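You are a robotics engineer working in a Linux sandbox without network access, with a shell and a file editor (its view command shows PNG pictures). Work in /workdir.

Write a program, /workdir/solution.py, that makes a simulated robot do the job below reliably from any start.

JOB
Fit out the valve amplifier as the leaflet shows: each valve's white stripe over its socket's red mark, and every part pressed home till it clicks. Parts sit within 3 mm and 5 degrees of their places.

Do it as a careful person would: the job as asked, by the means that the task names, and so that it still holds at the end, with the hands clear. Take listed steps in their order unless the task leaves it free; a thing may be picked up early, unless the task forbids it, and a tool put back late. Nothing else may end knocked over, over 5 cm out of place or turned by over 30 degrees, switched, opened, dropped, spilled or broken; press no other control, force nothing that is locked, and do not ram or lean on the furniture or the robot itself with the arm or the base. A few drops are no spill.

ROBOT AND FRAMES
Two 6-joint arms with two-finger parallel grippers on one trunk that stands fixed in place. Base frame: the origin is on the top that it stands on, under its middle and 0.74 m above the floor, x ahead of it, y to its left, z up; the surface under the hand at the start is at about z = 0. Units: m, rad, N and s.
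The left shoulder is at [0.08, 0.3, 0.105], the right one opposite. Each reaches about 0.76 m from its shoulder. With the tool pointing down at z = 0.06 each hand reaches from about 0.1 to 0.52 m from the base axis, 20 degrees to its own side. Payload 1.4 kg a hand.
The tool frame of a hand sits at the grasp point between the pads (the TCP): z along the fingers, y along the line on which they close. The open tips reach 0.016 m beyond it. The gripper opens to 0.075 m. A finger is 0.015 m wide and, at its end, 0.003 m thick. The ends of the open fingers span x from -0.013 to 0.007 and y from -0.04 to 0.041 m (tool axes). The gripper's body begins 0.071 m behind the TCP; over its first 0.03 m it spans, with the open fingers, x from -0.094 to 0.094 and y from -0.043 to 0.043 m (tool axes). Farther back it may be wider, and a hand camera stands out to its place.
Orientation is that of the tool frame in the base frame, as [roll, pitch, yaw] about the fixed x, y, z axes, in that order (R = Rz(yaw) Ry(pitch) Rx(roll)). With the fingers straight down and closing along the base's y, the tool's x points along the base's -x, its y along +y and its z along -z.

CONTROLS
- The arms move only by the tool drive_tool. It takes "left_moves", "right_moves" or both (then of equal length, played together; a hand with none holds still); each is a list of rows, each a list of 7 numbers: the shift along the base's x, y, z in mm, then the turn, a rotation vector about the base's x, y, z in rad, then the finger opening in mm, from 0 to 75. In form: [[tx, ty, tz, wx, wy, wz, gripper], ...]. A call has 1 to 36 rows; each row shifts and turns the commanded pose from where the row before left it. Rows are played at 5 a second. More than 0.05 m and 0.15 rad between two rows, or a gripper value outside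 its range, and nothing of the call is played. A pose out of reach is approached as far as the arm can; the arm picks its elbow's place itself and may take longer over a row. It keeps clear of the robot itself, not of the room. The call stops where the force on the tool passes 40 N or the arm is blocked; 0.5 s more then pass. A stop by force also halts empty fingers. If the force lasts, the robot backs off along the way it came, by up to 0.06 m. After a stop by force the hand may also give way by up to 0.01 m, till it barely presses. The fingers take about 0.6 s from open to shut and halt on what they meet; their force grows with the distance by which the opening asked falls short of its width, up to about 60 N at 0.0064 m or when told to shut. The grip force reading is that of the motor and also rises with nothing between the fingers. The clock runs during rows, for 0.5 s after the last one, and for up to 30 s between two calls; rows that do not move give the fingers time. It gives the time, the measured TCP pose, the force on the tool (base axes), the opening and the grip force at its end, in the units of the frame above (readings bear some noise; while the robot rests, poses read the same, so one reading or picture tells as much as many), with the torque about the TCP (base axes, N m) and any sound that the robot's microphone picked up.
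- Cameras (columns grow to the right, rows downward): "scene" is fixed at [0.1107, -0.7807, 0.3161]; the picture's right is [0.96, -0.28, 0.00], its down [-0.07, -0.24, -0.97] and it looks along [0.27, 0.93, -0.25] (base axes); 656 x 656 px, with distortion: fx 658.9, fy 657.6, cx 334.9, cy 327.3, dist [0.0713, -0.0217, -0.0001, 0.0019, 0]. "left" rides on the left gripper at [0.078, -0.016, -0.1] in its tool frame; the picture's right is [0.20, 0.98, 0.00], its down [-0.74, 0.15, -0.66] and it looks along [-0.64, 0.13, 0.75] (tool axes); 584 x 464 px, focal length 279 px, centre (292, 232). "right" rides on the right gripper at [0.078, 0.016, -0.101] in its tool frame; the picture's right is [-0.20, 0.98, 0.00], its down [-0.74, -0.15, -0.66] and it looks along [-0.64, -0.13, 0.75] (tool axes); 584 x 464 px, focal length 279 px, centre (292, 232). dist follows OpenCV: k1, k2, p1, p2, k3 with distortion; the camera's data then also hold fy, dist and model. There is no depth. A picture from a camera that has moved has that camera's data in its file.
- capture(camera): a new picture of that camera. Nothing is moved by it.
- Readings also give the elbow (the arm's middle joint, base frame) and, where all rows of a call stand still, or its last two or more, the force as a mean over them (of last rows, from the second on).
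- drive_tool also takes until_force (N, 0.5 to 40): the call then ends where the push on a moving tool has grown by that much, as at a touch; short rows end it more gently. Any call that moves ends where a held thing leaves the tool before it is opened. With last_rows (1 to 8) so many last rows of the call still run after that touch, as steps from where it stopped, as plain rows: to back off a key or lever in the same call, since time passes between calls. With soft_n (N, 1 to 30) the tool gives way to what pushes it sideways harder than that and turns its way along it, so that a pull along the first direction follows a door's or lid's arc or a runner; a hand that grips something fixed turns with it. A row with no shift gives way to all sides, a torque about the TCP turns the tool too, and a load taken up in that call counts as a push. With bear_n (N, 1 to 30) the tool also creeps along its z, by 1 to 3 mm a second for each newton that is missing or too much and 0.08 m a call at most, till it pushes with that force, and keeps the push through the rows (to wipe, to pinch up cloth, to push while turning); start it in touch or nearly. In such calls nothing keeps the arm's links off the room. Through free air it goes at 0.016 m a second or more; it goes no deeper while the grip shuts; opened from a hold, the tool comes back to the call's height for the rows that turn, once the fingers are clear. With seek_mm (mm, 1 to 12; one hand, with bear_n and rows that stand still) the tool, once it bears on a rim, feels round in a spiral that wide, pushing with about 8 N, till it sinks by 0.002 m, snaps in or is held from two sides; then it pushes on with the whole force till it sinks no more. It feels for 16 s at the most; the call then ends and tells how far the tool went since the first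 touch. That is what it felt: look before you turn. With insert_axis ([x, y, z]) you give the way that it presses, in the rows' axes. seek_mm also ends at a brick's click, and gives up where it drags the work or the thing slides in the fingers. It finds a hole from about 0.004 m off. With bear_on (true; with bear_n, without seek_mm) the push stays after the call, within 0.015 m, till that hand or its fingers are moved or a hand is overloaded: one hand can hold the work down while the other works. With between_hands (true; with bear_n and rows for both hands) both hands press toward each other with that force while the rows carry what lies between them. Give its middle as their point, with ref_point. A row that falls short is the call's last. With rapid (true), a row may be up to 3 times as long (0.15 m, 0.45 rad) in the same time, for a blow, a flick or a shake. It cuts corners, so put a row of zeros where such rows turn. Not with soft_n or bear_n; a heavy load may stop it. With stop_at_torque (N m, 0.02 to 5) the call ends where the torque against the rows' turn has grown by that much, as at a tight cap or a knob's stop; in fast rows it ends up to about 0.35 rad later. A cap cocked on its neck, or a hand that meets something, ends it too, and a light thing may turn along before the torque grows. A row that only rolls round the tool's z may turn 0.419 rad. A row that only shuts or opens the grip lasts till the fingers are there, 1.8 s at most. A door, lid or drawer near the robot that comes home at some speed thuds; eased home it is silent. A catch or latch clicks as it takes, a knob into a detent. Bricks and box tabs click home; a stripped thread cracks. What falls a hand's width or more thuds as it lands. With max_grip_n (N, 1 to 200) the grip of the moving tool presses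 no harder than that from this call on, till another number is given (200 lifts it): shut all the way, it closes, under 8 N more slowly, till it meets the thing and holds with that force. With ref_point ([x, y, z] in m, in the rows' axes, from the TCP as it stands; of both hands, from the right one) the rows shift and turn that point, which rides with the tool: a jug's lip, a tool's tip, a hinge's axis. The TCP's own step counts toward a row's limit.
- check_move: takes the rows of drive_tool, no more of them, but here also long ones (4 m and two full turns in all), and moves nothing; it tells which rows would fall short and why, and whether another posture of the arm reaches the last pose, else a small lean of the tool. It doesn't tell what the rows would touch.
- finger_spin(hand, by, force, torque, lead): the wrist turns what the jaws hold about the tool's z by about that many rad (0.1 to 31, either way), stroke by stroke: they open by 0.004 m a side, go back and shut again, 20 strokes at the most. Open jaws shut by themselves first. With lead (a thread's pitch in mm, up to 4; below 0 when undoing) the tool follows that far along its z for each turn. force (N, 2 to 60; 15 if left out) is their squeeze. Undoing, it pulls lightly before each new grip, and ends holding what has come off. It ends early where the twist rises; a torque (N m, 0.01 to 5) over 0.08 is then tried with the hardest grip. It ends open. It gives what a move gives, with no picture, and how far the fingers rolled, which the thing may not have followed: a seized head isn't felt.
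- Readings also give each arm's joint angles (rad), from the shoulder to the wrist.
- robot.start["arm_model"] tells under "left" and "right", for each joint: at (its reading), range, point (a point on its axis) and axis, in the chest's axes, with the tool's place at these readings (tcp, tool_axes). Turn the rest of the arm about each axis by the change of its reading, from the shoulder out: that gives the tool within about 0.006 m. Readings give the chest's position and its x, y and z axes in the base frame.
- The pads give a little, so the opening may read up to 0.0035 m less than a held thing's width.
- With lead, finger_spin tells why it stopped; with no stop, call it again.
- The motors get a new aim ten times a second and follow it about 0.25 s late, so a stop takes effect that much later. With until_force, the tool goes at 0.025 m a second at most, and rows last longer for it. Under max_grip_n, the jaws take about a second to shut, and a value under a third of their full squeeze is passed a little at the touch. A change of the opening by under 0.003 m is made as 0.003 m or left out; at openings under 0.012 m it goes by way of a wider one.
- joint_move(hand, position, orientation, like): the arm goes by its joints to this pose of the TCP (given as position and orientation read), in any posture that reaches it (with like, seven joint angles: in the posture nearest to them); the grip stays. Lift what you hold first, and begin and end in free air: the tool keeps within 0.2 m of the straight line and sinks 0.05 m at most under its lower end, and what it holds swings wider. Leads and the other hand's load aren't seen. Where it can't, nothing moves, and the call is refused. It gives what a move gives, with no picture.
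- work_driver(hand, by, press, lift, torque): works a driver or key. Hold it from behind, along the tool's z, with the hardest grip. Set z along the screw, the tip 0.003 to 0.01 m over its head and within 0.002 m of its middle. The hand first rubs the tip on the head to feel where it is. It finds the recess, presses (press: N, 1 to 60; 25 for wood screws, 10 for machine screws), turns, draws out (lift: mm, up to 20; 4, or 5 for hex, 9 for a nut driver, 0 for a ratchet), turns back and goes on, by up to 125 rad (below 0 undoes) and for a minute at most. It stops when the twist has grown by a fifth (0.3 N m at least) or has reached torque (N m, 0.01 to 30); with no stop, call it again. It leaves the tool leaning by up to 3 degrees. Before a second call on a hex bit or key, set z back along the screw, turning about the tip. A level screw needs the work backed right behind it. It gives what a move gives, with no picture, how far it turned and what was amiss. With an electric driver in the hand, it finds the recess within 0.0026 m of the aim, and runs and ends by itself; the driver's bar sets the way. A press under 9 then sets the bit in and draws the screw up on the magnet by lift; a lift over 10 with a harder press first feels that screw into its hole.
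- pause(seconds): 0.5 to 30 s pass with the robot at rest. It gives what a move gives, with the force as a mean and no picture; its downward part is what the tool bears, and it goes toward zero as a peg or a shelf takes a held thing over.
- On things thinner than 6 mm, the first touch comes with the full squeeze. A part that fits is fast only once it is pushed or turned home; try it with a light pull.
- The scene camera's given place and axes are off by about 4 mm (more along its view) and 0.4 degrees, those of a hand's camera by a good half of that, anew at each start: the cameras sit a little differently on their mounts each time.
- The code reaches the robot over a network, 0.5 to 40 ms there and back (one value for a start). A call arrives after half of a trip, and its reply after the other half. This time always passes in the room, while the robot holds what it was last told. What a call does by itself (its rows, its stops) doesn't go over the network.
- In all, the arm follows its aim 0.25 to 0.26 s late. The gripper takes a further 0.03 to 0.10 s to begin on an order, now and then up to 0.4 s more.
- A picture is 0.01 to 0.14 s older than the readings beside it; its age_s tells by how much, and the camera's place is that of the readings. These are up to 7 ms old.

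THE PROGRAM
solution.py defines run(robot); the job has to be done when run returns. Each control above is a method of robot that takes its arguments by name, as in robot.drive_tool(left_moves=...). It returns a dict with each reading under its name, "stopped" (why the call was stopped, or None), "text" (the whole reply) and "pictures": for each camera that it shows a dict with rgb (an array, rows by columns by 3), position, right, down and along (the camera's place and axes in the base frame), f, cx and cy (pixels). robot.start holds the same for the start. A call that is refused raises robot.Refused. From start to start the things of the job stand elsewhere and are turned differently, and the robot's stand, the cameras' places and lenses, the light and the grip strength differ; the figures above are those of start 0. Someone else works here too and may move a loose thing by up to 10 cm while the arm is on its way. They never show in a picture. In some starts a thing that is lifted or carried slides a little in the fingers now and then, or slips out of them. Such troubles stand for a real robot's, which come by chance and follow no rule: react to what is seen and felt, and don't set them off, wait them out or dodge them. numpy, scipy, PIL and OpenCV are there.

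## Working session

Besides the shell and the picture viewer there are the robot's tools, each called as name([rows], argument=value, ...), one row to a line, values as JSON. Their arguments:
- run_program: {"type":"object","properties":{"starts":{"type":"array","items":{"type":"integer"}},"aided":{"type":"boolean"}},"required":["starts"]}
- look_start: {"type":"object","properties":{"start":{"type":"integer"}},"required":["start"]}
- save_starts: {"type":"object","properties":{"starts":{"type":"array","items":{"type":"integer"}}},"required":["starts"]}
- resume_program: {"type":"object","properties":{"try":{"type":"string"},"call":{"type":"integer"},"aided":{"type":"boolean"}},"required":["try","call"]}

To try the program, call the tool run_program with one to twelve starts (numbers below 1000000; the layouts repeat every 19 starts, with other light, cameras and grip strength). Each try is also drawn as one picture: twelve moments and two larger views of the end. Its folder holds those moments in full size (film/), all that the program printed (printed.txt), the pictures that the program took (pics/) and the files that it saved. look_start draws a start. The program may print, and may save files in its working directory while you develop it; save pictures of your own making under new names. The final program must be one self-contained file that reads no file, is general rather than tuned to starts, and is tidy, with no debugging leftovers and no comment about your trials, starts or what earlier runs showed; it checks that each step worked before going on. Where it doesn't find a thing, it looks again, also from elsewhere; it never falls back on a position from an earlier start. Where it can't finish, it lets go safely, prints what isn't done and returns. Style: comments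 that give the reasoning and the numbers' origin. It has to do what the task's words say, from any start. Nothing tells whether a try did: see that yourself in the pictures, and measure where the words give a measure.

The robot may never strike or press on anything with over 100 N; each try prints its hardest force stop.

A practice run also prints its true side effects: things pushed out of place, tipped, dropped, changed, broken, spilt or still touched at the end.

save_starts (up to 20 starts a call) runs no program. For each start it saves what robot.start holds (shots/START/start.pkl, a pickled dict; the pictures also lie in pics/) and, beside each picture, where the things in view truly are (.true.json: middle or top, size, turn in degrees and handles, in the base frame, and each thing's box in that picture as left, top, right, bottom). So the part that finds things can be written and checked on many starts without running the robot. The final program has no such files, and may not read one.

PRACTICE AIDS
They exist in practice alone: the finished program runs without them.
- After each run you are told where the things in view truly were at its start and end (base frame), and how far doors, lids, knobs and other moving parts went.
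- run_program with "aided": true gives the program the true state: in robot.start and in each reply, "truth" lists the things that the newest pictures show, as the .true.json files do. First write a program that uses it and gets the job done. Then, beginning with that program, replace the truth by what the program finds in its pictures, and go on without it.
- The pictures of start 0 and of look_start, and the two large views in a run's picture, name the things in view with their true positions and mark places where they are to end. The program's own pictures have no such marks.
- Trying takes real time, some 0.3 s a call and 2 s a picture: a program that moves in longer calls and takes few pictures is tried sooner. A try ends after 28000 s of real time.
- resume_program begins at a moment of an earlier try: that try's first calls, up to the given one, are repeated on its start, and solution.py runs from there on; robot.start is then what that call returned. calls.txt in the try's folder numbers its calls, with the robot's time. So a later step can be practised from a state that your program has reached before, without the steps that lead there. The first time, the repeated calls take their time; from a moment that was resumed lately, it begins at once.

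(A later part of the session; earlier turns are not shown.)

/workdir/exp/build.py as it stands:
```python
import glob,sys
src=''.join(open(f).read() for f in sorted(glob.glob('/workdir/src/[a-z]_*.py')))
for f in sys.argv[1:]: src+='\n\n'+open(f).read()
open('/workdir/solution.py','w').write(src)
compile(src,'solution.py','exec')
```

```bash
cd /workdir && cat src/k_search.py src/l_task.py src/m_seat.py src/n_job.py
```

```text
# ---------------------------------------------------------------- looking for things

def area_of(low, high, pitch):
    x, y = np.meshgrid(*(np.arange(a, b + pitch / 2, pitch) for a, b in zip(low, high)), indexing="ij")
    return np.stack([x, y, np.zeros_like(x)], -1)


# The part of the table that the hands reach, and the part that both of them reach.
TABLE, MIDDLE = ((-0.14, -0.5), (0.62, 0.52)), ((0.14, -0.22), (0.5, 0.32))


def lookouts(arm):
    """Tool poses all round an arm's foot, high enough to pass over what stands on the table."""
    around, out, turn, tilt = (grid.ravel() for grid in np.meshgrid(
        arm.sign * np.arange(-120, 41, 16) * DEG, [0.14, 0.2, 0.26, 0.32], np.arange(-90, 91, 30) * DEG,
        np.array([-22, -8, 6, 20]) * DEG))
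    return poses(arm.base + np.c_[out * np.cos(around), out * np.sin(around), np.full(len(out), 0.195)],
                 tool_turn(around + turn, tilt))


def scan(cell, picture, maps, kind, grid, yaw=0.0, thing=None, block=16):
    """Scores a kind's outline at each point of a grid: the share on edges, and the share in view."""
    out = np.zeros((2, *grid.shape[:2]))
    back = inverse(picture.camera())
    for i in range(0, grid.shape[0], block):
        for k in range(0, grid.shape[1], block):
            points = grid[i:i + block, k:k + block]
            some = apply(back, points[::5, ::5] + 0.02 * UP)
            if not (picture.shows(picture.pixels(some)) & (length(some) < 0.6)).any():
                continue
            # Within a block the outline hardly changes, so that of its middle is shifted about.
            place = upright(*points.mean((0, 1)), yaw)
            eye = inverse(back @ place)[:3, 3]
            table, whole = cell.outline(kind, place, picture.neighbour, thing)(eye), Outline(eye)
            kind.draw(whole)
            thin = 1 + len(table) // 130
            shifts = (points - place[:3, 3]).reshape(-1, 3) @ back[:3, :3].T
            scores = np.reshape(maps.score(table[::thin], back @ place, shifts), (2, *points.shape[:2]))
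            out[:, i:i + block, k:k + block] = scores * thin / whole.table()[:, 9].sum()
    return out


def amplifier_in(cell, picture):
    """The amplifier's pose, if the picture shows it well. The camera may still be degrees off."""
    grid, yaws, maps = area_of(*MIDDLE, 8 * MM), np.arange(0, 360, 6) * DEG, EdgeMaps(picture, 4)
    found, in_sight = np.swapaxes([scan(cell, picture, maps, AMPLIFIER, grid, yaw, cell.amplifier) for yaw in yaws], 0, 1)
    scores, fits = found / (in_sight + 0.3), []
    for _ in range(4):
        turn, i, k = np.unravel_index(np.argmax(scores), scores.shape)
        place = upright(*grid[i, k], yaws[turn])
        outline = cell.outline(AMPLIFIER, place, picture.neighbour, cell.amplifier)
        fits.append((search_outline(picture, outline, inverse(picture.camera()) @ place, spread_of(10, 3)), place))
        scores[(np.abs(wrap(yaws - yaws[turn])) < 0.4)[:, None, None] & (length(grid - grid[i, k]) < 0.04)] = 0
    # The amplifier's outline turned by half a turn has a share of up to 0.56.
    fit, place = max(fits, key=lambda pair: pair[0].found * pair[0].share)
    return place if fit.share > 0.63 and fit.found > 150 else None


def stripe_in(cell, picture, valve):
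    """How far a valve's white stripe stands out in a picture (about 1 if clearly), and its yaw."""
    kind, camera = valve.kind, picture.camera()
    outline = cell.outline(kind, valve.place(), picture.neighbour, valve)
    fit = search_outline(picture, outline, inverse(camera) @ valve.place(), spread_of(3, np.array([0.7, 0.7, 0.1])))
    angles = np.arange(0, 360, 2) * DEG
    out = np.c_[np.sin(angles), -np.cos(angles), np.zeros(len(angles))]
    points = MM * (kind.radius * out[:, None] + np.linspace(3, kind.base - 3, 7)[:, None] * UP)
    pixels = picture.pixels(apply(fit.place, points))
    others = [screen.moved(thing.place()) for thing in cell.things if thing is not valve for screen in thing.kind.screens]
    clear = ~hidden(others, camera[:3, 3], apply(valve.place(), points[:, 3])) & picture.shows(pixels).all(1)
    clear &= out @ unit(inverse(fit.place)[:3, 3]) > 0.25
    # White is bright in all three colours, and the stripe is 14 degrees wide and runs all the way up.
    white = np.quantile(picture.sample(pixels).min(-1), 0.25, axis=1)
    beside = np.maximum(np.roll(white, 9), np.roll(white, -9))
    contrast = (white - beside) / (beside + 30) * clear * np.roll(clear, 9) * np.roll(clear, -9) * fit.good
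    best = np.argmax(contrast)
    weights = np.maximum(contrast - contrast[best] / 2, 0) * (out @ out[best] > 0.9) + 1e-9
    return contrast[best], yaw_of(valve.place()) + np.angle(weights @ np.exp(1j * angles))


class Search:
    """The pictures taken since the parts last moved, and what they show."""

    def __init__(self, cell):
        self.cell, self.pictures, self.maps, self.scans = cell, [], {}, {}
        self.grid = area_of(*TABLE, 3 * MM)

    @staticmethod
    def clarity(arm, camera, points, screens=()):
        """How well each point shows from a camera pose: 1 up to 0.3 m, 0 out of sight."""
        seen = apply(inverse(camera), points)
        shows = arm.blank.shows(arm.blank.pixels(seen), 15) & ~hidden(screens, camera[:3, 3], points)
        return shows * np.minimum(0.3 / length(seen), 1) ** 3

    def look_at(self, points, weights=1.0, arms=None):
        """Takes a picture from a new side, of as many as can be of the points least seen so far."""
        cell, points = self.cell, points.reshape(-1, 3)
        screens = [screen.moved(thing.place()) for thing in cell.things for screen in thing.kind.screens]
        need = weights * np.ones(len(points))
        for picture in self.pictures:
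            need *= 0.25 ** self.clarity(picture.arm, picture.camera(), points, screens)
        eyes = np.reshape([picture.camera()[:3, 3] for picture in self.pictures], (-1, 3))

        def worth(view, screens=()):
            arm, tool = view
            camera = tool @ arm.lens.value
            return need @ self.clarity(arm, camera, points, screens) * length(eyes - camera[:3, 3]).min(initial=0.1)
        views = []
        for arm in arms or cell.arms:
            tools = lookouts(arm)
            joints, slack = arm.solve(tools)
            free = np.flatnonzero(slack > 0.12)
            free = free[Room(cell, arm, 0.0, postures=cell.other(arm).parked).gap(joints[free]) > 18 * MM]
            views += [(arm, tool) for tool in tools[free]]
        arm, tool = max(sorted(views, key=worth)[-60:], key=lambda view: worth(view, screens))
        park(cell, cell.other(arm))
        arm.order = 0.0
        travel(cell, arm, tool)
        self.pictures.append(Shot(cell, arm))
        return self.pictures[-1]

    def amplifier(self):
        """Finds the amplifier, and calibrates each arm by two views of it."""
        cell, amplifier = self.cell, self.cell.amplifier
        deck = area_of((-0.11, -0.08), (0.11, 0.08), 0.04) + AMPLIFIER.DECK * MM * UP
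        if not amplifier or cell.measure(self.look_at(apply(amplifier.place(), deck)), amplifier).share < 0.55:
            for _ in range(8):
                place = amplifier_in(cell, self.look_at(area_of(*MIDDLE, 0.04) + 0.05 * UP))
                if place is not None:
                    break
            else:
                raise Trouble("the amplifier is not to be seen")
            spread = spread_of(np.array([20, 20, 0.3]), np.array([0.1, 0.1, 6]))
            amplifier = cell.amplifier = amplifier or cell.add(AMPLIFIER, place, spread)
            cell.belief.reset(amplifier.own, place, spread)
            cell.measure(self.pictures[-1], amplifier, least=0.6)
        for arm in sorted(cell.arms, key=lambda arm: arm is not self.pictures[-1].arm):
            for _ in range(6):
                if arm.calibrations < 2:
                    picture = self.look_at(apply(amplifier.place(), deck), arms=[arm])
                    arm.calibrations += cell.measure(picture, amplifier, least=0.6).good
            if arm.calibrations < 2:
                raise Trouble(f"the {arm.side} hand's camera does not make out the amplifier")

    def evidence(self, kind):
        """For each point of the table, what all pictures together say for a kind standing there."""
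        grid, total = self.grid + kind.stands * MM * UP, 0.0
        for picture in self.pictures:
            if (kind, picture) not in self.scans:
                maps = self.maps.setdefault(picture, EdgeMaps(picture, 2))
                found, in_sight = scan(self.cell, picture, maps, kind, grid)
                # The pictures may disagree by some millimetres.
                excess = cv2.dilate(found - kind.chance * in_sight, np.ones((5, 5)))
                self.scans[kind, picture] = excess * np.minimum(0.35 / length(grid - picture.camera()[:3, 3]), 1) ** 2
            total = total + self.scans[kind, picture]
        taken = Room.POST[:1] + [solid for thing in self.cell.things for solid in thing.solids()]
        for solid in taken:
            total[solid.distance(grid + 0.01 * UP) < (kind.widest - 4) * MM] = 0
        return cv2.blur(total, (3, 3))

    def part(self, kind):
        """Looks till one more part of a kind stands out, closer where there may be one."""
        cell, table = self.cell, area_of(*TABLE, 0.04).reshape(-1, 3)
        out = np.min([length(table - arm.base) for arm in cell.arms], 0)
        table = table[(0.08 < out) & (out < 0.52)]
        for _ in range(16):
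            evidence = self.evidence(kind)
            best = np.unravel_index(np.argmax(evidence), evidence.shape)
            spot = self.grid[best] + kind.stands * MM * UP
            # Other things gather up to 0.15.
            if evidence[best] > 0.3:
                break
            picture = self.look_at(np.vstack([table, spot + kind.height * MM / 2 * UP]),
                                   np.r_[np.ones(len(table)), 1000 * evidence[best]])
            cell.measure(picture, cell.amplifier, least=0.6)
        else:
            raise Trouble(f"no {kind.name} is to be seen")
        keyed = isinstance(kind, Valve)
        thing = cell.add(kind, pose(spot), spread_of(np.array([5, 5, 0.4 if keyed else 2]), 0.2))
        views = sorted(self.pictures, key=lambda picture: -self.scans[kind, picture][best])[:3]
        for picture in views:
            cell.measure(picture, thing)
        if keyed:
            cell.add(STAND, raised(thing.place(), -STAND.height * MM), spread_of(3, 0.2))
        return thing

    def stripe(self, valve):
        """Finds a valve's yaw. A gleam may pass for the stripe in one picture, but not in two."""
        cell, sightings = self.cell, {}
        around = np.arange(0, 360, 30) * DEG
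        points = apply(valve.place(), MM * np.c_[20 * np.cos(around), 20 * np.sin(around), np.full(12, 6)])
        for _ in range(8):
            for picture in self.pictures:
                if picture not in sightings:
                    sightings[picture] = stripe_in(cell, picture, valve)
            contrast, yaws = np.array(list(sightings.values())).T
            agree = np.abs(wrap(yaws[:, None] - yaws)) < 10 * DEG
            votes = agree @ np.clip(contrast - 0.2, 0, 0.5)
            if votes.max() > 0.7:
                chosen = agree[np.argmax(votes)] & (contrast > 0.2)
                yaw = np.angle(contrast[chosen] @ np.exp(1j * yaws[chosen]))
                valve.own.value = upright(*valve.place()[:3, 3], yaw)
                cell.belief.reset(valve.own, valve.own.value, spread_of(np.array([2, 2, 0.4]), np.array([0.2, 0.2, 4])))
                for picture in np.array(list(sightings))[chosen]:
                    cell.measure(picture, valve)
                return
            guess = yaws[np.argmax(votes)] - math.pi / 2 - yaw_of(valve.place())
            self.look_at(points, 1 + 100 * votes.max() * (np.cos(around - guess) > 0.8))
        raise Trouble(f"the stripe of a {valve.kind.name} is not to be seen")


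def survey(cell, steps):
    """Finds the amplifier and the parts for these steps, whatever was believed before."""
    for arm in cell.arms:
        park(cell, arm)
    cell.things = [thing for thing in cell.things if thing is cell.amplifier or thing.bearer]
    search = Search(cell)
    search.amplifier()
    # The parts that are easiest to tell come first, so that they can't be taken for the others.
    for kind in (GUARD, LARGE_VALVE, SMALL_VALVE, CAN, BRASS_KNOB, SILVER_KNOB):
        for step in steps:
            if step.kind is kind:
                search.part(kind)
    for thing in cell.loose():
        if isinstance(thing.kind, Valve):
            search.stripe(thing)


# ---------------------------------------------------------------- taking and putting down

def heading_of(tool):
    return math.atan2(-tool[0, 1], tool[1, 1])


def in_hand_spread(thing, shift, turn):
    """Deviations in tool axes, about the TCP."""
    tool = inverse(thing.own.value)
    return spread_of(np.array(shift), np.array(turn), tool[:3, 3], tool[:3, :3])


def slide_spread(thing):
    """A part slides between the pads along their faces, and turns about the line they close on."""
    return in_hand_spread(thing, (4, 0.3, 4), (1.5, 6, 1.5))


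# A part that was shoved by about this much is still made out at a glance.
SHOVE = spread_of(np.array([8, 8, 0.5]), np.array([0.2, 0.2, 6]))


def take(cell, thing, step, grasp, lift=30 * MM):
    arm = grasp.arm

    def hold(height):
        foot = thing.place()
        return pose(foot[:3, 3] + (step.grip + height) * UP, tool_turn(yaw_of(foot) + grasp.heading, grasp.tilt))

    def check():
        picture = Shot(cell, arm)
        if not cell.measure(picture, thing, SHOVE).good:
            raise Trouble(f"the {thing.kind.name} is not where it was")
        return picture
    park(cell, cell.other(arm))
    above, arm.order = hover_height(cell, thing.place(), step), step.opening
    travel(cell, arm, hold(above))
    picture = check()
    for other in cell.loose():
        if other is not thing:
            cell.measure(picture, other)
    arm.go(hold(above - 10 * MM))
    arm.go(hold(8 * MM))
    check()
    arm.settle(hold(0), np.zeros(3), 1.2 * MM)
    own, thing.home = inverse(arm.place()) @ thing.place(), thing.place()
    arm.fingers(0)
    if not arm.grips(thing.kind):
        arm.fingers(step.opening)
        raise Trouble(f"the fingers missed the {thing.kind.name}")
    # The pads centre the part between them.
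    own[1, 3] -= apply(own, step.grip * UP)[1]
    thing.bearer, thing.own.value, arm.load = arm, own, thing
    cell.belief.reset(thing.own, own, in_hand_spread(thing, (1.5, 0.6, 1.5), (2.5, 2.5, 1.0)))
    arm.go(raised(arm.place(), lift))
    cell.measure(Shot(cell, arm), thing, slide_spread(thing))


def let_go(cell, arm, step):
    """Opens the fingers, with the part still believed to be where the hand had it."""
    thing, place = arm.load, arm.load.place()
    arm.load, thing.bearer = None, None
    cell.belief.reset(thing.own, upright(*place[:3, 3], yaw_of(place)), spread_of(1.5, np.array([0.2, 0.2, 2])))
    arm.fingers(step.release)


def withdraw(arm, step):
    arm.go(raised(arm.place(), (step.kind.height + 28) * MM - step.grip))


def put_down(cell, arm, step, place):
    """Sets the part, which is right above a place, down there till it bears, and lets go."""
    thing = arm.load
    arm.settle(raised(place, 3 * MM) @ inverse(thing.own.value), thing.own.value[:3, 3], 1.2 * MM)
    start = arm.chain.tool(arm.read)
    for _ in range(3):
        arm.push(start, 4.0, 4)
    arm.ease_off(start)
    let_go(cell, arm, step)
    withdraw(arm, step)


def carry_to(cell, arm, step, place):
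    hold = inverse(arm.load.own.value)
    travel(cell, arm, raised(place, 30 * MM) @ hold)
    cell.measure(Shot(cell, arm), arm.load, slide_spread(arm.load))
    put_down(cell, arm, step, place)


def twist(cell, valve, step, angle, grasp):
    """Turns a valve on its stand, lifted so little that its pins stay in the ring."""
    take(cell, valve, step, grasp, lift=4 * MM)
    count = math.ceil(abs(angle) / (30 * DEG))
    for done in range(1, count + 1):
        place = valve.home @ upright(0, 0, 0, angle * done / count)
        grasp.arm.go(raised(place, 4 * MM) @ inverse(valve.own.value))
    put_down(cell, grasp.arm, step, place)
    cell.measure(Shot(cell, grasp.arm), valve, SHOVE)


def bare_spots(cell):
    """Places between the arms where a picture shows a plain surface, the plainest first."""
    spots = area_of((0.11, -0.2), (0.35, 0.2), 0.03).reshape(-1, 3)
    for solid in Room.POST[:1] + [solid for thing in cell.things for solid in thing.solids()]:
        spots = spots[solid.distance(spots + 0.01 * UP) > 0.055]
    disc = area_of((-0.04, -0.04), (0.04, 0.04), 0.005).reshape(-1, 3)
    points = spots[:, None] + disc[length(disc) < 0.042]
    search, roughness = Search(cell), np.full(len(spots), np.inf)
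    for _ in range(2):
        picture = search.look_at(spots)
        pixels = picture.pixels(apply(inverse(picture.camera()), points))
        colours = picture.sample(pixels)
        hues = colours / (colours.sum(-1, keepdims=True) + 30)
        rough = colours.std(1).mean(-1) / (colours.mean((1, 2)) + 10) + 10 * hues.std(1).mean(-1)
        roughness = np.where(picture.shows(pixels).all(1), np.minimum(rough, roughness), roughness)
    return spots[[i for i in np.argsort(roughness)[:16] if roughness[i] < 0.2]]


def relay(cell, thing, step, picks, seats):
    """Sets a part down where an arm that can seat it has a better hold of it."""
    ways = []
    for spot in map(pose, bare_spots(cell)):
        there = {arm: pick_costs(cell, arm, thing, step, spot) for arm in cell.arms}
        onward = min(Grasp(arm, there[arm], seats[arm], False).cost for arm in cell.arms)
        for arm in cell.arms:
            grasp = Grasp(arm, picks[arm], there[arm], False)
            ways.append((grasp.cost + onward + 0.02 * len(ways), grasp, spot))
    cost, grasp, spot = min(ways, key=lambda way: way[0], default=(np.inf, None, None))
    if np.isfinite(cost):
        take(cell, thing, step, grasp)
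        carry_to(cell, grasp.arm, step, spot @ upright(0, 0, 0, grasp.put_heading - grasp.heading))
        cell.measure(Shot(cell, grasp.arm), thing, SHOVE)


# ---------------------------------------------------------------- seating a part

class Seating:
    """Brings the part in an arm's hand home, watched by both hands' cameras."""

    def __init__(self, cell, arm, step, heading):
        self.cell, self.arm, self.step, self.heading = cell, arm, step, heading
        self.thing, self.eyes, self.clicks = arm.load, [arm], cell.clicks

    def place(self, height, aside=(0, 0, 0)):
        """The part's pose at a height above its seat; aside is in x, y and yaw."""
        yaw = 0.0 if self.step.keyed else self.heading - heading_of(inverse(self.thing.own.value))
        return self.cell.amplifier.place() @ self.step.seat @ upright(*aside[:2], height, yaw + aside[2])

    def goal(self, height, aside=(0, 0, 0)):
        return self.place(height, aside) @ inverse(self.thing.own.value)

    def offset(self):
        """The part's pose, from its seat."""
        return inverse(self.cell.amplifier.place() @ self.step.seat) @ self.thing.place()

    def unknowns(self):
        return self.thing.unknowns() + self.cell.amplifier.unknowns()

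    def depth(self):
        return self.step.mouth - self.offset()[2, 3]

    def clicked(self):
        return self.cell.clicks > self.clicks

    def look(self, play):
        cell, thing = self.cell, self.thing
        cell.belief.loosen(thing.own, play ** 2 * in_hand_spread(thing, (1, 0.2, 1), (1, 2, 1)))
        found = expected = 0.0
        for arm in self.eyes:
            picture = Shot(cell, arm)
            for other in [cell.amplifier] + cell.fitted():
                fit = cell.measure(picture, other)
                found, expected = found + fit.found, expected + fit.expected
            cell.measure(picture, thing, slide_spread(thing) if arm is self.arm else None)
        if expected > 80 and found < 0.33 * expected:
            raise Trouble("the amplifier is not where it was")

    def call_helper(self):
        helper, step = self.cell.other(self.arm), self.step
        heights = step.clear + 30 * MM, 0.0, step.mouth + 4 * MM
        postures = self.arm.solve(np.array([self.goal(height) for height in heights]), self.arm.joints())[0]
        view = side_view(self.cell, helper, self.thing, self.place(heights[-1]), postures)
        if view is not None:
            helper.order = 0.0
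            travel(self.cell, helper, view)
            self.eyes.append(helper)

    def note_rim(self):
        """A part that rests on the rim tells its height, which one camera alone judges worst."""
        resting = self.offset()
        resting[2, 3] = self.step.mouth - 0.5 * MM
        touch = Fit(resting, np.diag([0, 0, 1, 0, 0, 0]) / MM ** 2, np.zeros(6))
        self.cell.belief.loosen(self.thing.own, in_hand_spread(self.thing, (0.7, 0.1, 0.7), (0.3, 0.3, 0.3)))
        self.cell.belief.learn(self.offset, self.unknowns(), touch, np.zeros((6, 6)))

    def enter(self):
        """Sets the part down on its mouth, again and again, till it sinks in.

        Dragging it about would only bend the soft wrist. Each landing is a little off by chance,
        and what the landings have in common is trimmed away. Later ones spiral outward.
        """
        arm, step, trim = self.arm, self.step, np.zeros(3)
        for attempt in range(24):
            if attempt % 3 == 0:
                arm.go(self.goal(step.mouth + 5 * MM, trim), pace=6 * MM)
                self.look(0.4)
            wide = math.sqrt(max(attempt - 4, 0))
            spot = wide * np.array([0.55 * MM * math.cos(2.4 * attempt), 0.55 * MM * math.sin(2.4 * attempt),
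                                    step.keyed * DEG * math.sin(1.9 * attempt)])
            aims = arm.aims_for([self.goal(step.mouth + z * MM, spot + trim) for z in (5, 5, 3.5, 2, 0.5, -1)])
            arm.play(np.vstack([np.linspace(arm.aim, aims[0], 4)[1:-1], aims, aims[-1] + arm.lead(arm.read, 1.0)]))
            landing, start = self.offset(), arm.chain.tool(arm.read)
            arm.push(start, 7.0, 4)
            if self.depth() > 1.0 * MM:
                arm.push(start, 12.0, 3)
                if self.depth() > step.sunk or self.clicked():
                    return start
                arm.push(start, 7.0, 2)
            self.note_rim()
            trim[:2] -= 0.5 * (landing[:2, 3] - spot[:2])
        raise Trouble(f"the {step.name} does not find its way in")

    def press(self, start):
        """Pushes harder step by step till the part clicks, then eases off."""
        for force in np.arange(16.0, FIRM, 4):
            if self.clicked() or self.arm.push(start, force, 3):
                break
        self.arm.ease_off(start)

    def regrip(self):
        """Lets a part that is jammed in its guide right itself, and takes it anew."""
        arm, thing = self.arm, self.thing
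        self.look(1.0)
        place = self.place(self.offset()[2, 3])
        hold = pose(place[:3, 3] + self.step.grip * UP, arm.place()[:3, :3])
        let_go(self.cell, arm, self.step)
        arm.settle(hold, np.zeros(3), 1.0 * MM)
        arm.fingers(0)
        if not arm.grips(thing.kind):
            arm.fingers(self.step.release)
            raise Trouble(f"the fingers missed the {self.step.name}")
        thing.bearer, thing.own.value, arm.load = arm, inverse(arm.place()) @ place, thing
        self.cell.belief.reset(thing.own, thing.own.value, in_hand_spread(thing, (1.5, 0.6, 1.5), (2, 2, 1.5)))

    def run(self):
        cell, arm, thing, step = self.cell, self.arm, self.thing, self.step
        travel(cell, arm, self.goal(step.clear + 25 * MM))
        self.call_helper()
        self.look(1.0)
        arm.settle(self.goal(step.clear + 8 * MM), thing.own.value[:3, 3], 1.2 * MM)
        for _ in range(3):
            self.press(self.enter())
            if not self.clicked():
                self.regrip()
                self.press(arm.chain.tool(arm.read))
            if self.clicked():
                break
        else:
            raise Trouble(f"the {step.name} does not click")
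        yaw = yaw_of(self.offset())
        let_go(cell, arm, step)
        thing.bearer = cell.amplifier
        cell.belief.reset(thing.own, step.seat @ upright(0, 0, 0, yaw), spread_of(0.3, np.array([0.4, 0.4, 2])))
        withdraw(arm, step)


# ---------------------------------------------------------------- the job

def wake(cell):
    """Lifts the hands out from among the parts, and measures where their cameras sit."""
    for arm in cell.arms:
        here = arm.place()[:3, 3]
        # The wrist can't keep the fingers plumb that high up, so they swing outward on the way.
        arm.go(pose([*here[:2], 0.24], tool_turn(bearing(arm, here), 32 * DEG)), pace=25 * MM)
    for arm in cell.arms:
        park(cell, arm)
        if not cell.find_fingers(arm):
            arm.go(arm.parking @ upright(0, 0, 0, 40 * DEG * arm.sign))
            cell.find_fingers(arm)
            arm.go(arm.parking)


def choose(cell, step):
    """The part for a step and the best way to hold it, turned or set elsewhere first if need be."""
    for last in (False, False, True):
        ways = []
        for thing in [thing for thing in cell.loose() if thing.kind is step.kind]:
            picks = {arm: pick_costs(cell, arm, thing, step, thing.place()) for arm in cell.arms}
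            seats = {arm: seat_costs(cell, arm, thing, step) for arm in cell.arms}
            ways += [(Grasp(arm, picks[arm], seats[arm], step.keyed), thing, picks, seats) for arm in cell.arms]
        # Of two alike parts the nearer one comes first, since it stands in the way of the other.
        grasp, thing, picks, seats = min(ways, key=lambda way: min(way[0].cost, 99) + 3 * way[1].place()[0, 3])
        if step.keyed:
            cost, angle, turning = min((way for arm in cell.arms for way in twists(arm, picks[arm], seats[arm], step)),
                                       key=lambda way: way[0])
        else:
            cost = min(costs.min() for costs in seats.values()) + 0.5
        if last or grasp.cost <= cost + 1.5:
            break
        if step.keyed:
            twist(cell, thing, step, angle, turning)
        else:
            relay(cell, thing, step, picks, seats)
    if not np.isfinite(grasp.cost):
        raise Trouble(f"no hand can bring the {step.name} to its place")
    return thing, grasp


def fit_part(cell, step):
    thing, grasp = choose(cell, step)
    take(cell, thing, step, grasp)
    Seating(cell, grasp.arm, step, grasp.put_heading).run()


def empty_hands(cell, step):
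    """Puts a part that is still held back where it came from."""
    for arm in cell.arms:
        if arm.load:
            if not arm.load.place()[2, 3] > 0.2:
                arm.go(raised(arm.place(), 20 * MM))
            park(cell, cell.other(arm))
            carry_to(cell, arm, step, arm.load.home)


def run(robot):
    cell, steps, setbacks = Cell(robot), leaflet(), 0
    wake(cell)
    while steps and setbacks < 6:
        try:
            empty_hands(cell, steps[0])
            survey(cell, steps)
            while steps:
                fit_part(cell, steps[0])
                steps.pop(0)
        except (Trouble, robot.Refused) as trouble:
            setbacks += 1
            print(f"At the {steps[0].name}: {trouble}.")
    for arm in cell.arms:
        park(cell, arm)
    print("Not done: " + ", ".join(step.name for step in steps) if steps else "All parts have clicked home.")
```

```bash
cd /workdir && python3 exp/build.py exp/dev.py && cat exp/show.sh && cat exp/sim.py && ls runs | tail -5
```

```text
#!/bin/bash
# brief view of a run's log
sed 's/sur \[[^]]*\]//' /workdir/runs/$1*/log.txt | grep -v "amplifier" | grep "${2:-rel\|peck\|===\|click\|heard\|stopped\|BAD}" | cut -c1-${3:-170}
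from lib import *
from t2 import truth
def say(*a): print(*a)
_d=open('/workdir/exp/dev.py').read(); exec(_d[_d.index('U6='):_d.index('#HOOKS')])
class Fake:
    def __init__(s,n):
        s.start=pickle.load(open(f'/workdir/shots/{n}/start.pkl','rb')); s.truth=truth(n)
        if not any(t['name']=='balance knob' for t in s.truth):
            v=[t for t in s.truth if t['name']=='small valve'][0]; a=(v['yaw']+90)*DEG
            s.truth.append(dict(name='balance knob',centre=[v['centre'][0]-0.075*math.cos(a),v['centre'][1]-0.075*math.sin(a),0.014],foot_top_z=[0.004,0.024],yaw=0))
def make(n):
    cell=Cell(Fake(n)); T=from_truth(cell); cell.amplifier=T[AMPLIFIER][0]
    for v in T[LARGE_VALVE]+T[SMALL_VALVE]: cell.add(STAND,upright(*v.place()[:2,3],0.004),spread_of(0.4,0.2))
    for arm in cell.arms: arm.read=arm.parked[0]
    return cell,T
if __name__=='__main__':
  import time,lib
  for n in range(int(sys.argv[1]),19,2):
    cell,T=make(n); out=[]; t=time.time()
    def twist(cell,v,step,angle,g): out.append('tw%d'%round(angle/DEG)); v.own.value=v.own.value@upright(0,0,0,angle)
    def relay(cell,thing,step,picks,seats):
        out.append('relay(%.1f %.1f)'%(min(p.min() for p in picks.values()),min(p.min() for p in seats.values()))); thing.own.value=pose([0.14,-0.05,0])
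    lib.twist=twist; lib.relay=relay
    for step in leaflet():
        try: thing,g=choose(cell,step)
        except Trouble as e: out.append(str(e)); continue
        arm=g.arm; helper=cell.other(arm); seat=cell.amplifier.place()@step.seat
        goals=np.array([pose(seat[:3,3]+(step.grip+h)*UP,tool_turn(g.put_heading+yaw_of(seat),g.tilt)) for h in (step.clear+0.03,0,step.mouth+0.004)])
        v=side_view(cell,helper,thing,raised(seat,step.mouth+0.004),arm.solve(goals)[0])
        gap=Room(cell,arm,step.release,[thing],seat[:3,3]).gap(arm.solve(goals)[0]).min()
        out.append('%s%.1f t%d g%d%s'%(g.arm.side[0],g.cost,round(g.tilt/DEG),min(gap*1e3,99),'' if v is not None else ' NOH'))
        thing.bearer=cell.amplifier; thing.own.value=step.seat
    print(n,'|'.join(out),'%.0fs'%(time.time()-t),flush=True)
019_start24
019_start27
019_start31
019_start33
019_start36
```

run_program(starts=[0], aided=true)

```text
start 0: the program ran to its end; ended at 1422 s after 516 calls; force stops 0; side effects: none; picture: runs/020_start0/film.png
truly, at the start (base frame, m): valve amplifier middle [0.295, 0.037, 0.048], turned -40.0 degrees; large valve middle [0.457, 0.292, 0.059], turned -93.0 degrees; large valve middle [0.387, 0.295, 0.059], turned -93.0 degrees; small valve middle [0.317, 0.298, 0.044], turned -93.0 degrees; shield can middle [0.366, -0.275, 0.047], turned -88.0 degrees; valve guard middle [0.521, -0.269, 0.062], turned -88.0 degrees; valve guard middle [0.439, -0.273, 0.062], turned -83.0 degrees; volume knob middle [0.182, -0.258, 0.01], turned -162.0 degrees; balance knob middle [0.242, 0.302, 0.014], turned -93.0 degrees; valve tray middle [0.352, 0.297, 0.01], turned -93.0 degrees; guard tray middle [0.411, -0.273, 0.007], turned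 -88.0 degrees; teal t-shirt middle [0.369, -0.532, 0.05], its own corners (two of the hem, then the upper outer ends) [[0.326, -0.63, 0.006], [0.345, -0.598, 0.005], [0.409, -0.628, 0.035], [0.394, -0.628, 0.008]], the middle of its top edge [0.391, -0.473, 0.083], 12% lying open; washing basket middle [0.375, -0.528, 0.035], turned 180.0 degrees; amplifier leaflet middle [0.62, 0.05, 0.133], turned -90.0 degrees
truly, at the end (base frame, m): valve amplifier middle [0.295, 0.037, 0.048], turned -40.0 degrees; large valve middle [0.344, -0.009, 0.102], turned -40.0 degrees; large valve middle [0.24, 0.077, 0.102], turned -40.0 degrees; small valve middle [0.292, 0.034, 0.087], turned -40.0 degrees; shield can middle [0.292, 0.034, 0.089], turned -37.0 degrees; valve guard middle [0.521, -0.269, 0.062], turned -88.0 degrees; valve guard middle [0.367, -0.296, 0.028], turned -91.0 degrees; volume knob middle [0.182, -0.258, 0.01], turned -162.0 degrees; balance knob middle [0.242, 0.302, 0.014], turned -93.0 degrees; teal t-shirt middle [0.369, -0.532, 0.05], its own corners (two of the hem, then the upper outer ends) [[0.326, -0.63, 0.006], [0.345, -0.598, 0.005], [0.409, -0.628, 0.035], [0.394, -0.628, 0.008]], the middle of its top edge [0.391, -0.473, 0.083], 12% lying open; valve tray middle [0.352, 0.297, 0.01], turned -93.0 degrees; washing basket middle [0.375, -0.528, 0.035], turned 180.0 degrees; guard tray middle [0.411, -0.273, 0.007], turned -88.0 degrees
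At the first guard: the guard has left the hand.
At the first guard: no guard is to be seen.
At the first guard: no guard is to be seen.
At the first guard: no guard is to be seen.
At the first guard: no guard is to be seen.
At the first guard: no guard is to be seen.
Not done: first guard, second guard, balance knob, volume knob
```

```bash
cd /workdir && grep -n "^==\|fingers\|stripe\|evid\|   rim\|   in" runs/020_start0/log.txt | head -120 | cut -c1-200
```

```text
4:fingers left True
6:fingers right True
8:== amp [292.  36.   0.] y-42.0 l0.0
19:  evid guard 5 0.09 [ 517. -269.]
23:  evid guard 6 0.19 [ 436. -275.]
26:  evid guard 7 0.50 [ 436. -275.]
30:  evid guard 7 0.28 [ 520. -272.]
32:  evid guard 8 0.46 [ 517. -272.]
36:  evid large  8 0.32 [382. 289.]
40:  evid large  8 0.25 [454. 286.]
43:  evid large  9 0.44 [454. 286.]
47:  evid small  9 0.26 [310. 292.]
49:  evid small  10 0.46 [313. 292.]
53:  evid shield 10 0.60 [ 361. -278.]
57:  evid brass  10 0.31 [238. 298.]
61:  evid silver 10 0.05 [ 175. -257.]
65:  evid silver 11 0.05 [ 175. -257.]
69:  evid silver 12 0.05 [ 175. -257.]
74:  evid silver 13 0.09 [ 175. -257.]
77:  evid silver 14 0.13 [ 175. -257.]
79:  evid silver 15 0.19 [ 175. -257.]
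83:  evid silver 16 0.19 [ 175. -257.]
85:  evid silver 17 0.19 [ 175. -257.]
89:  evid silver 18 0.24 [ 175. -257.]
93:  evid silver 19 0.24 [ 175. -257.]
97:  evid silver 20 0.34 [ 175. -257.]
101:  stripe #8 large 384 1.84 -92
102:  stripe #12 large 384 2.00 -92
103:  stripe #30 large 384 2.10 -93
107:  stripe #8 large 454 1.36 -90
108:  stripe #12 large 454 0.35 -52
109:  stripe #28 large 454 1.59 -93
110:  stripe #30 large 454 0.86 -93
114:  stripe #8 small 314 2.07 -94
115:  stripe #30 small 314 2.08 -92
118:===== first large valve t=196
119:== take left cost 0.1 tilt 40 heading 50 put 50
153:   in [-1.6 -0.9  5.5] y0.1 l0.6 depth 8.5
160:===== second large valve t=248
161:== take left cost 0.0 tilt 30 heading 40 put 40
196:   in [-1.4 -0.6  4.4] y0.3 l0.6 depth 9.6
204:===== small valve t=300
205:== take left cost 0.9 tilt 25 heading 10 put 10
248:   in [-0.6  0.5  5.3] y0.3 l0.7 depth 8.7
255:===== shield can t=350
256:== take right cost 0.9 tilt 40 heading 0 put 90
303:   in [ 0.1 -6.7 -2.1] y89.8 l1.0 depth 18.1
311:===== first guard t=407
312:== take right cost 0.5 tilt 40 heading 0 put 70
326:== TROUBLE ('the guard has left the hand',) ['run', 'fit_part', 'take', 'go', 'move', 'play']
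330:  evid guard 1 0.00 [412. 211.]
334:  evid guard 2 0.00 [412. 211.]
336:  evid guard 3 0.00 [  61. -482.]
340:  evid guard 4 0.00 [  61. -482.]
344:  evid guard 5 0.25 [ 511. -272.]
346:  evid guard 6 0.51 [ 511. -272.]
349:  evid guard 6 0.00 [  61. -482.]
352:  evid guard 7 0.00 [  61. -482.]
356:  evid guard 8 0.00 [  61. -482.]
359:  evid guard 9 0.00 [  61. -482.]
362:  evid guard 10 0.00 [  97. -356.]
365:  evid guard 11 0.00 [  97. -356.]
368:  evid guard 12 0.00 [  97. -356.]
373:  evid guard 13 0.00 [  97. -356.]
376:  evid guard 14 0.00 [  97. -356.]
379:  evid guard 15 0.00 [  97. -356.]
382:  evid guard 16 0.00 [238. -50.]
386:  evid guard 17 0.00 [172.  94.]
390:  evid guard 18 0.00 [172.  94.]
394:  evid guard 19 0.00 [286. -89.]
398:  evid guard 20 0.00 [-119. -452.]
402:  evid guard 21 0.00 [-119. -452.]
406:== TROUBLE ('no guard is to be seen',) ['run', 'survey', 'part']
410:  evid guard 1 0.00 [415. 193.]
414:  evid guard 2 0.01 [  64. -479.]
418:  evid guard 3 0.01 [  64. -479.]
421:  evid guard 4 0.01 [  64. -479.]
424:  evid guard 5 0.26 [ 511. -269.]
426:  evid guard 6 0.51 [ 511. -272.]
429:  evid guard 6 0.01 [  64. -479.]
432:  evid guard 7 0.01 [  64. -479.]
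434:  evid guard 8 0.00 [ 43. 463.]
438:  evid guard 9 0.00 [ 43. 463.]
441:  evid guard 10 0.00 [  97. -368.]
444:  evid guard 11 0.00 [  97. -368.]
446:  evid guard 12 0.00 [  97. -368.]
449:  evid guard 13 0.00 [  97. -368.]
453:  evid guard 14 0.00 [  97. -368.]
456:  evid guard 15 0.00 [  97. -368.]
459:  evid guard 16 0.00 [  97. -368.]
463:  evid guard 17 0.00 [  97. -368.]
467:  evid guard 18 0.00 [-119. -458.]
471:  evid guard 19 0.00 [-119. -458.]
475:  evid guard 20 0.00 [-119. -458.]
479:  evid guard 21 0.00 [-119. -458.]
483:== TROUBLE ('no guard is to be seen',) ['run', 'survey', 'part']
487:  evid guard 1 0.01 [253. 331.]
491:  evid guard 2 0.01 [253. 331.]
493:  evid guard 3 0.01 [244. 196.]
497:  evid guard 4 0.01 [ 517. -269.]
502:  evid guard 5 0.01 [ 517. -269.]
507:  evid guard 6 0.33 [ 514. -275.]
510:  evid guard 6 0.01 [244. 196.]
514:  evid guard 7 0.00 [  94. -383.]
518:  evid guard 8 0.00 [  94. -383.]
522:  evid guard 9 0.00 [  97. -383.]
527:  evid guard 10 0.00 [  97. -383.]
531:  evid guard 11 0.00 [  97. -383.]
534:  evid guard 12 0.00 [  97. -383.]
537:  evid guard 13 0.00 [  97. -383.]
539:  evid guard 14 0.00 [  97. -383.]
542:  evid guard 15 0.00 [  97. -383.]
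545:  evid guard 16 0.00 [289. -92.]
549:  evid guard 17 0.00 [286. -89.]
553:  evid guard 18 0.00 [190. 118.]
556:  evid guard 19 0.00 [220. -35.]
560:  evid guard 20 0.00 [220. -35.]
562:  evid guard 21 0.00 [220. -35.]
566:== TROUBLE ('no guard is to be seen',) ['run', 'survey', 'part']
570:  evid guard 1 0.01 [247. 289.]
```

View /workdir/runs/020_start0/film.png

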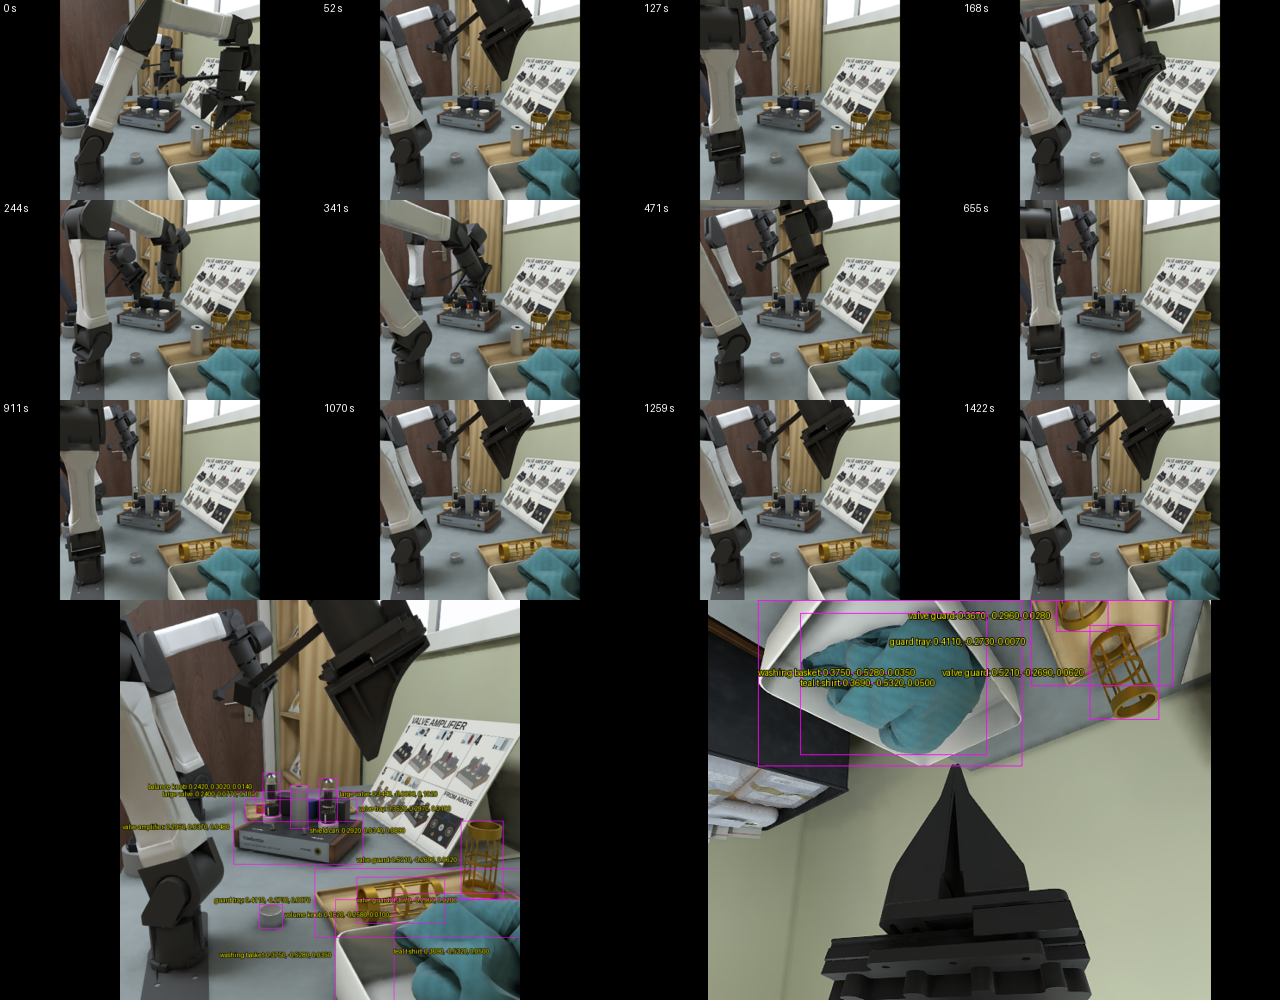

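```bash
cd /workdir && sed -n 255,330p runs/020_start0/log.txt | cut -c1-230; tail -2 runs/020_start0/log.txt
```

```text
===== shield can t=350
== take right cost 0.9 tilt 40 heading 0 put 90
  #154 l 3 [296.1  29.  177.1] F [-0.6  0.6 -0.1] w36.0 
  #155 l 17 [264.1 401.8 267.4] F [ 1.1 -0.9  1. ] w36.0 
  #156 r 11 [ 366.8 -274.1  148.2] F [-1.3  0.3 -0.9] w58.4 
  see #157 r shield ca 0.85 112  sur [-2.   0.5  3.9 -0.3  0.2  0. ] [ 361.1 -279.5    3. ] y0.0 l0.1 | T [ 366. -275.    4.] -88.0 0
  see #157 r guard 0.52 137  sur [ 2.9 -0.4 -0.9 -0.2 -0.2  0. ] [ 434.5 -277.4    3.1] y0.0 l0.1 | T [ 439. -272.    4.] -83.0 0
  see #157 r guard 0.63 119  sur [ 3.5  1.7 -2.4  0.4 -0.1  0.1] [ 516.6 -274.5    2.6] y0.0 l0.2 | T [ 521. -269.    4.] -88.0 0
  #158 r 2 [ 367.3 -273.8  142.1] F [0.3 0.4 0.6] w58.4 
  #159 r 7 [ 368.1 -275.6   83. ] F [0.  0.7 0.6] w58.4 
  see #160 r shield ca 0.65 112  sur [-2.   0.7  1.1 -0.1  0.3  0. ] [ 360.9 -279.8    2.9] y0.0 l0.2 | T [ 366. -275.    4.] -88.0 0
  #161 r 2 [ 367.9 -274.8   74.9] F [ 0.  -0.2  0.9] w58.4 
  #162 r 2 [ 367.2 -274.4   73.5] F [ 0.2 -1.4  0.7] w58.4 
  #163 r 2 [ 366.5 -274.6   71.9] F [-0.  -0.2 -0.1] w36.0 
  #164 r 4 [ 364.8 -276.    95.5] F [ 0.   0.4 -0.9] w36.0 
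  see #165 r shield ca 0.67 75  sur [ 2.1  0.1  1.8 -0.3 -0.6 -0.1] rel [ 252.8 -194.6  -19.2] y39.1 l0.5 T [ 253.4 -190.7  -19. ] y-48 l1
  #166 r 3 [ 362.  -275.6  112.9] F [-0.5 -0.2 -2.2] w36.0 
  #167 r 16 [296.   30.8 221.9] F [-1.7 -0.7 -1.5] w36.0 
  #168 l 25 [203.  141.9 168.5] F [ 0.8  0.8 -0.4] w0.3 
  see #169 r amplifier 0.56 53  sur [ 1.3  0.6  0.7 -0.2  0.3 -0. ] [290.9  34.    0.1] y-39.6 l0.1 | T [295.  37.   0.] -40.0 0
  see #169 r large val 0.61 26  sur [-0.1 -0.5  0.3  0.   0.1  0. ] [236.   74.4  62.6] y-39.4 l0.6 | T [240.  77.  48.] -40.0 0
  see #169 r large val 0.58 58  sur [ 0.2  0.3 -0.6 -0.2 -0.1 -0. ] [341.  -12.5  62.1] y-39.2 l0.2 | T [344.  -9.  48.] -40.0 0
  see #169 r small val 0.50 19  sur [ 0.1 -0.7  1.6  0.1  0.6  0. ] [288.6  30.8  62.2] y-39.3 l0.5 | T [293.  34.  48.] -40.0 1
  see #169 r shield ca 0.63 72  sur [-0.2 -0.2  0.1 -0.2  0.   0. ] rel [  1.7  -0.9 104.8] y89.7 l0.5 T [  1.8   0.3 104. ] y3 l1
  see #170 l amplifier 0.73 275  sur [-1.3  0.   0.6 -0.1  0.2  0.1] [290.9  34.    0.1] y-39.6 l0.1 | T [295.  37.   0.] -40.0 0
  see #170 l large val 0.77 117  sur [ 0.8 -0.8 -0.1 -0.2 -0.3 -0. ] [236.   74.2  62.7] y-39.5 l0.5 | T [240.  77.  48.] -40.0 0
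  see #170 l large val 0.70 113  sur [ 0.9 -0.6 -0.  -0.5  0.   0. ] [340.9 -12.5  62.2] y-39.2 l0.0 | T [344.  -9.  48.] -40.0 0
  see #170 l small val 0.80 100  sur [ 1.2 -1.2  0.3 -1.2 -1.1  0. ] [288.6  30.4  62.4] y-39.3 l0.6 | T [293.  34.  48.] -40.0 1
  see #170 l shield ca 0.62 63  sur [ 2.3  2.  -0.6  0.5  0.8  0. ] rel [  1.6  -0.  104.1] y89.7 l0.8 T [  1.8   0.3 104. ] y3 l1
  #171 r 3 [296.1  30.7 203.8] F [1.5 1.7 0. ] w36.0 
  #172 r 2 [295.8  31.  203.8] F [ 0.3 -0.2 -0.1] w36.0 
  #173 r 2 [294.9  30.4 204.7] F [ 0.8  1.5 -0.4] w36.0 
  #174 r 2 [295.   30.3 204.7] F [ 1.3  0.4 -0.7] w36.0 
  #175 r 2 [295.   30.3 204.7] F [ 0.1 -0.6 -0.4] w36.0 
  #176 r 12 [293.6  34.6 142.3] F [ 0.4 -0.6 -0.4] w36.0 
  see #177 r amplifier 0.72 182  sur [0.7 1.  0.8 0.3 0.  0. ] [290.9  34.    0.1] y-39.6 l0.1 | T [295.  37.   0.] -40.0 0
  see #177 r large val 0.69 120  sur [-0.1  0.6  0.1  0.3  0.  -0.3] [236.1  74.3  62.7] y-39.6 l0.5 | T [240.  77.  48.] -40.0 0
  see #177 r large val 0.71 126  sur [ 0.3  0.3  0.2  0.1 -0.3 -0.2] [341.  -12.5  62.2] y-39.4 l0.1 | T [344.  -9.  48.] -40.0 0
  see #177 r small val 0.60 14  sur [-0.   0.2  0.7 -0.1 -0.  -0.6] [288.6  30.5  62.6] y-39.8 l0.5 | T [293.  34.  48.] -40.0 1
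  see #177 r shield ca 0.74 86  sur [-3.6  0.4  0.6  0.1  0.2 -0. ] rel [-1.5 -0.8 23.5] y89.8 l0.3 T [-1.7  1.3 24. ] y3 l0
  see #178 l amplifier 0.70 219  sur [-0.7  1.5  0.2  0.3  0.1  0.2] [290.9  34.1   0.1] y-39.6 l0.2 | T [295.  37.   0.] -40.0 0
  see #178 l large val 0.81 122  sur [ 0.8 -0.4 -0.6 -0.2 -0.3 -0. ] [236.1  74.3  62.7] y-39.6 l0.5 | T [240.  77.  48.] -40.0 0
  see #178 l large val 0.67 93  sur [ 2.8 -0.5 -1.  -0.2  0.2  0. ] [341.  -12.5  62.2] y-39.4 l0.1 | T [344.  -9.  48.] -40.0 0
  see #178 l small val 0.11 2 BAD sur [-0.4  0.1 -0.5 -0.  -0.   0. ] [288.5  30.5  62.7] y-39.7 l0.5 | T [293.  34.  48.] -40.0 1
  see #178 l shield ca 0.78 91  sur [ 4.2  2.   1.3 -0.1 -0.2 -0. ] rel [-1.1  1.1 22.8] y89.8 l0.1 T [-1.7  1.3 24. ] y3 l0
  #179 r 10 [293.3  31.5 133.4] F [ 1.1  0.5 -0.6] w36.0 
  #180 r 6 [292.1  31.9 122.6] F [1.5 1.8 1.4] w36.0 
  #181 r 5 [289.6  29.5 117. ] F [1.1 1.  9.7] w36.0 
   in [ 0.1 -6.7 -2.1] y89.8 l1.0 depth 18.1
  #182 r 5 [289.5  28.  115.3] F [-0.6 -0.5 16.5] w36.0 
  #183 r 5 [288.8  26.1 110.7] F [-1.4  0.3 19.7] w36.0 
  #184 r 5 [290.3  28.5 106.6] F [ 0.6  1.4 22.6] w36.0 {'heard': 'snap'}
  #185 r 9 [293.7  32.8 117. ] F [-0.3 -0.7  3.6] w36.0 
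  #186 r 3 [293.7  32.8 117.2] F [-1.5 -0.8 -0.3] w36.0 
  #187 r 2 [293.5  32.9 117.3] F [-0.3 -0.6 -0.4] w45.1 
  #188 r 5 [292.5  32.3 158.2] F [-1.9 -0.9 -1.4] w45.1 
===== first guard t=407
== take right cost 0.5 tilt 40 heading 0 put 70
  #189 l 3 [202.6 143.3 186.9] F [-0.3  0.4  0. ] w0.3 
  #190 l 25 [264.  399.8 268.2] F [-0.4 -2.3 -4. ] w0.3 
  #191 r 5 [293.3  31.  201.2] F [-0.9 -0.9 -0.8] w71.1 
  #192 r 15 [ 440.6 -270.7  171.8] F [0.7 0.6 0.9] w71.1 
  #193 r 3 [ 438.7 -272.5  150.3] F [0.5 0.4 0.3] w71.1 
  see #194 r guard 0.52 168  sur [ 2.1  0.8  0.8  0.  -0.3  0. ] [ 434.6 -277.5    3.1] y0.0 l0.1 | T [ 439. -272.    4.] -83.0 0
  see #194 r guard 0.52 90  sur [ 1.8  0.  -1.2  0.1 -0.1  0. ] [ 516.6 -274.2    2.7] y0.0 l0.2 | T [ 521. -269.    4.] -88.0 0
  #195 r 2 [ 440.5 -270.8  141.5] F [2.7 0.8 1.9] w71.1 
  #196 r 3 [ 441.8 -271.9  119.8] F [0.  0.6 0.3] w71.1 
  see #197 r guard 0.48 167  sur [ 1.3 -0.5  0.  -0.2 -0.  -0. ] [ 434.7 -277.7    3. ] y0.0 l0.1 | T [ 439. -272.    4.] -83.0 0
  #198 r 2 [ 441.7 -271.4  111.1] F [ 0.9 -0.6  0.2] w71.1 
  #199 r 2 [ 441.9 -272.4  110.7] F [ 0.4 -0.1  0.7] w48.6 
  #200 r 4 [ 442.5 -273.1  137.2] F [ 2.5 -0.8  0.6] w34.7 {'stopped': 'stopped in row 4 (right hand): the held thing left the tool; the commanded pose is now the measured one', 'stopped in row 4 (right hand)': 'the held thing lef
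== TROUBLE ('the guard has left the hand',) ['run', 'fit_part', 'take', 'go', 'move', 'play']
  #201 r 12 [ 263.7 -395.5  268.5] F [ 0.8 -0.7 -1.4] w0.0 
  #202 r 17 [245.5 -34.8 195.8] F [-0.5 -0.7 -0.5] w0.0 
  see #203 r amplifier 0.72 352  sur [ 0.9 -1.3 -0.4 -0.2  0.1 -0.2] [290.8  34.    0.1] y-39.6 l0.2 | T [295.  37.   0.] -40.0 0
  evid guard 1 0.00 [412. 211.]
  #516 r 24 [ 267.5 -395.6  268.1] F [-0.2  0.6  0.2] w0.0 
== cpu 317
```

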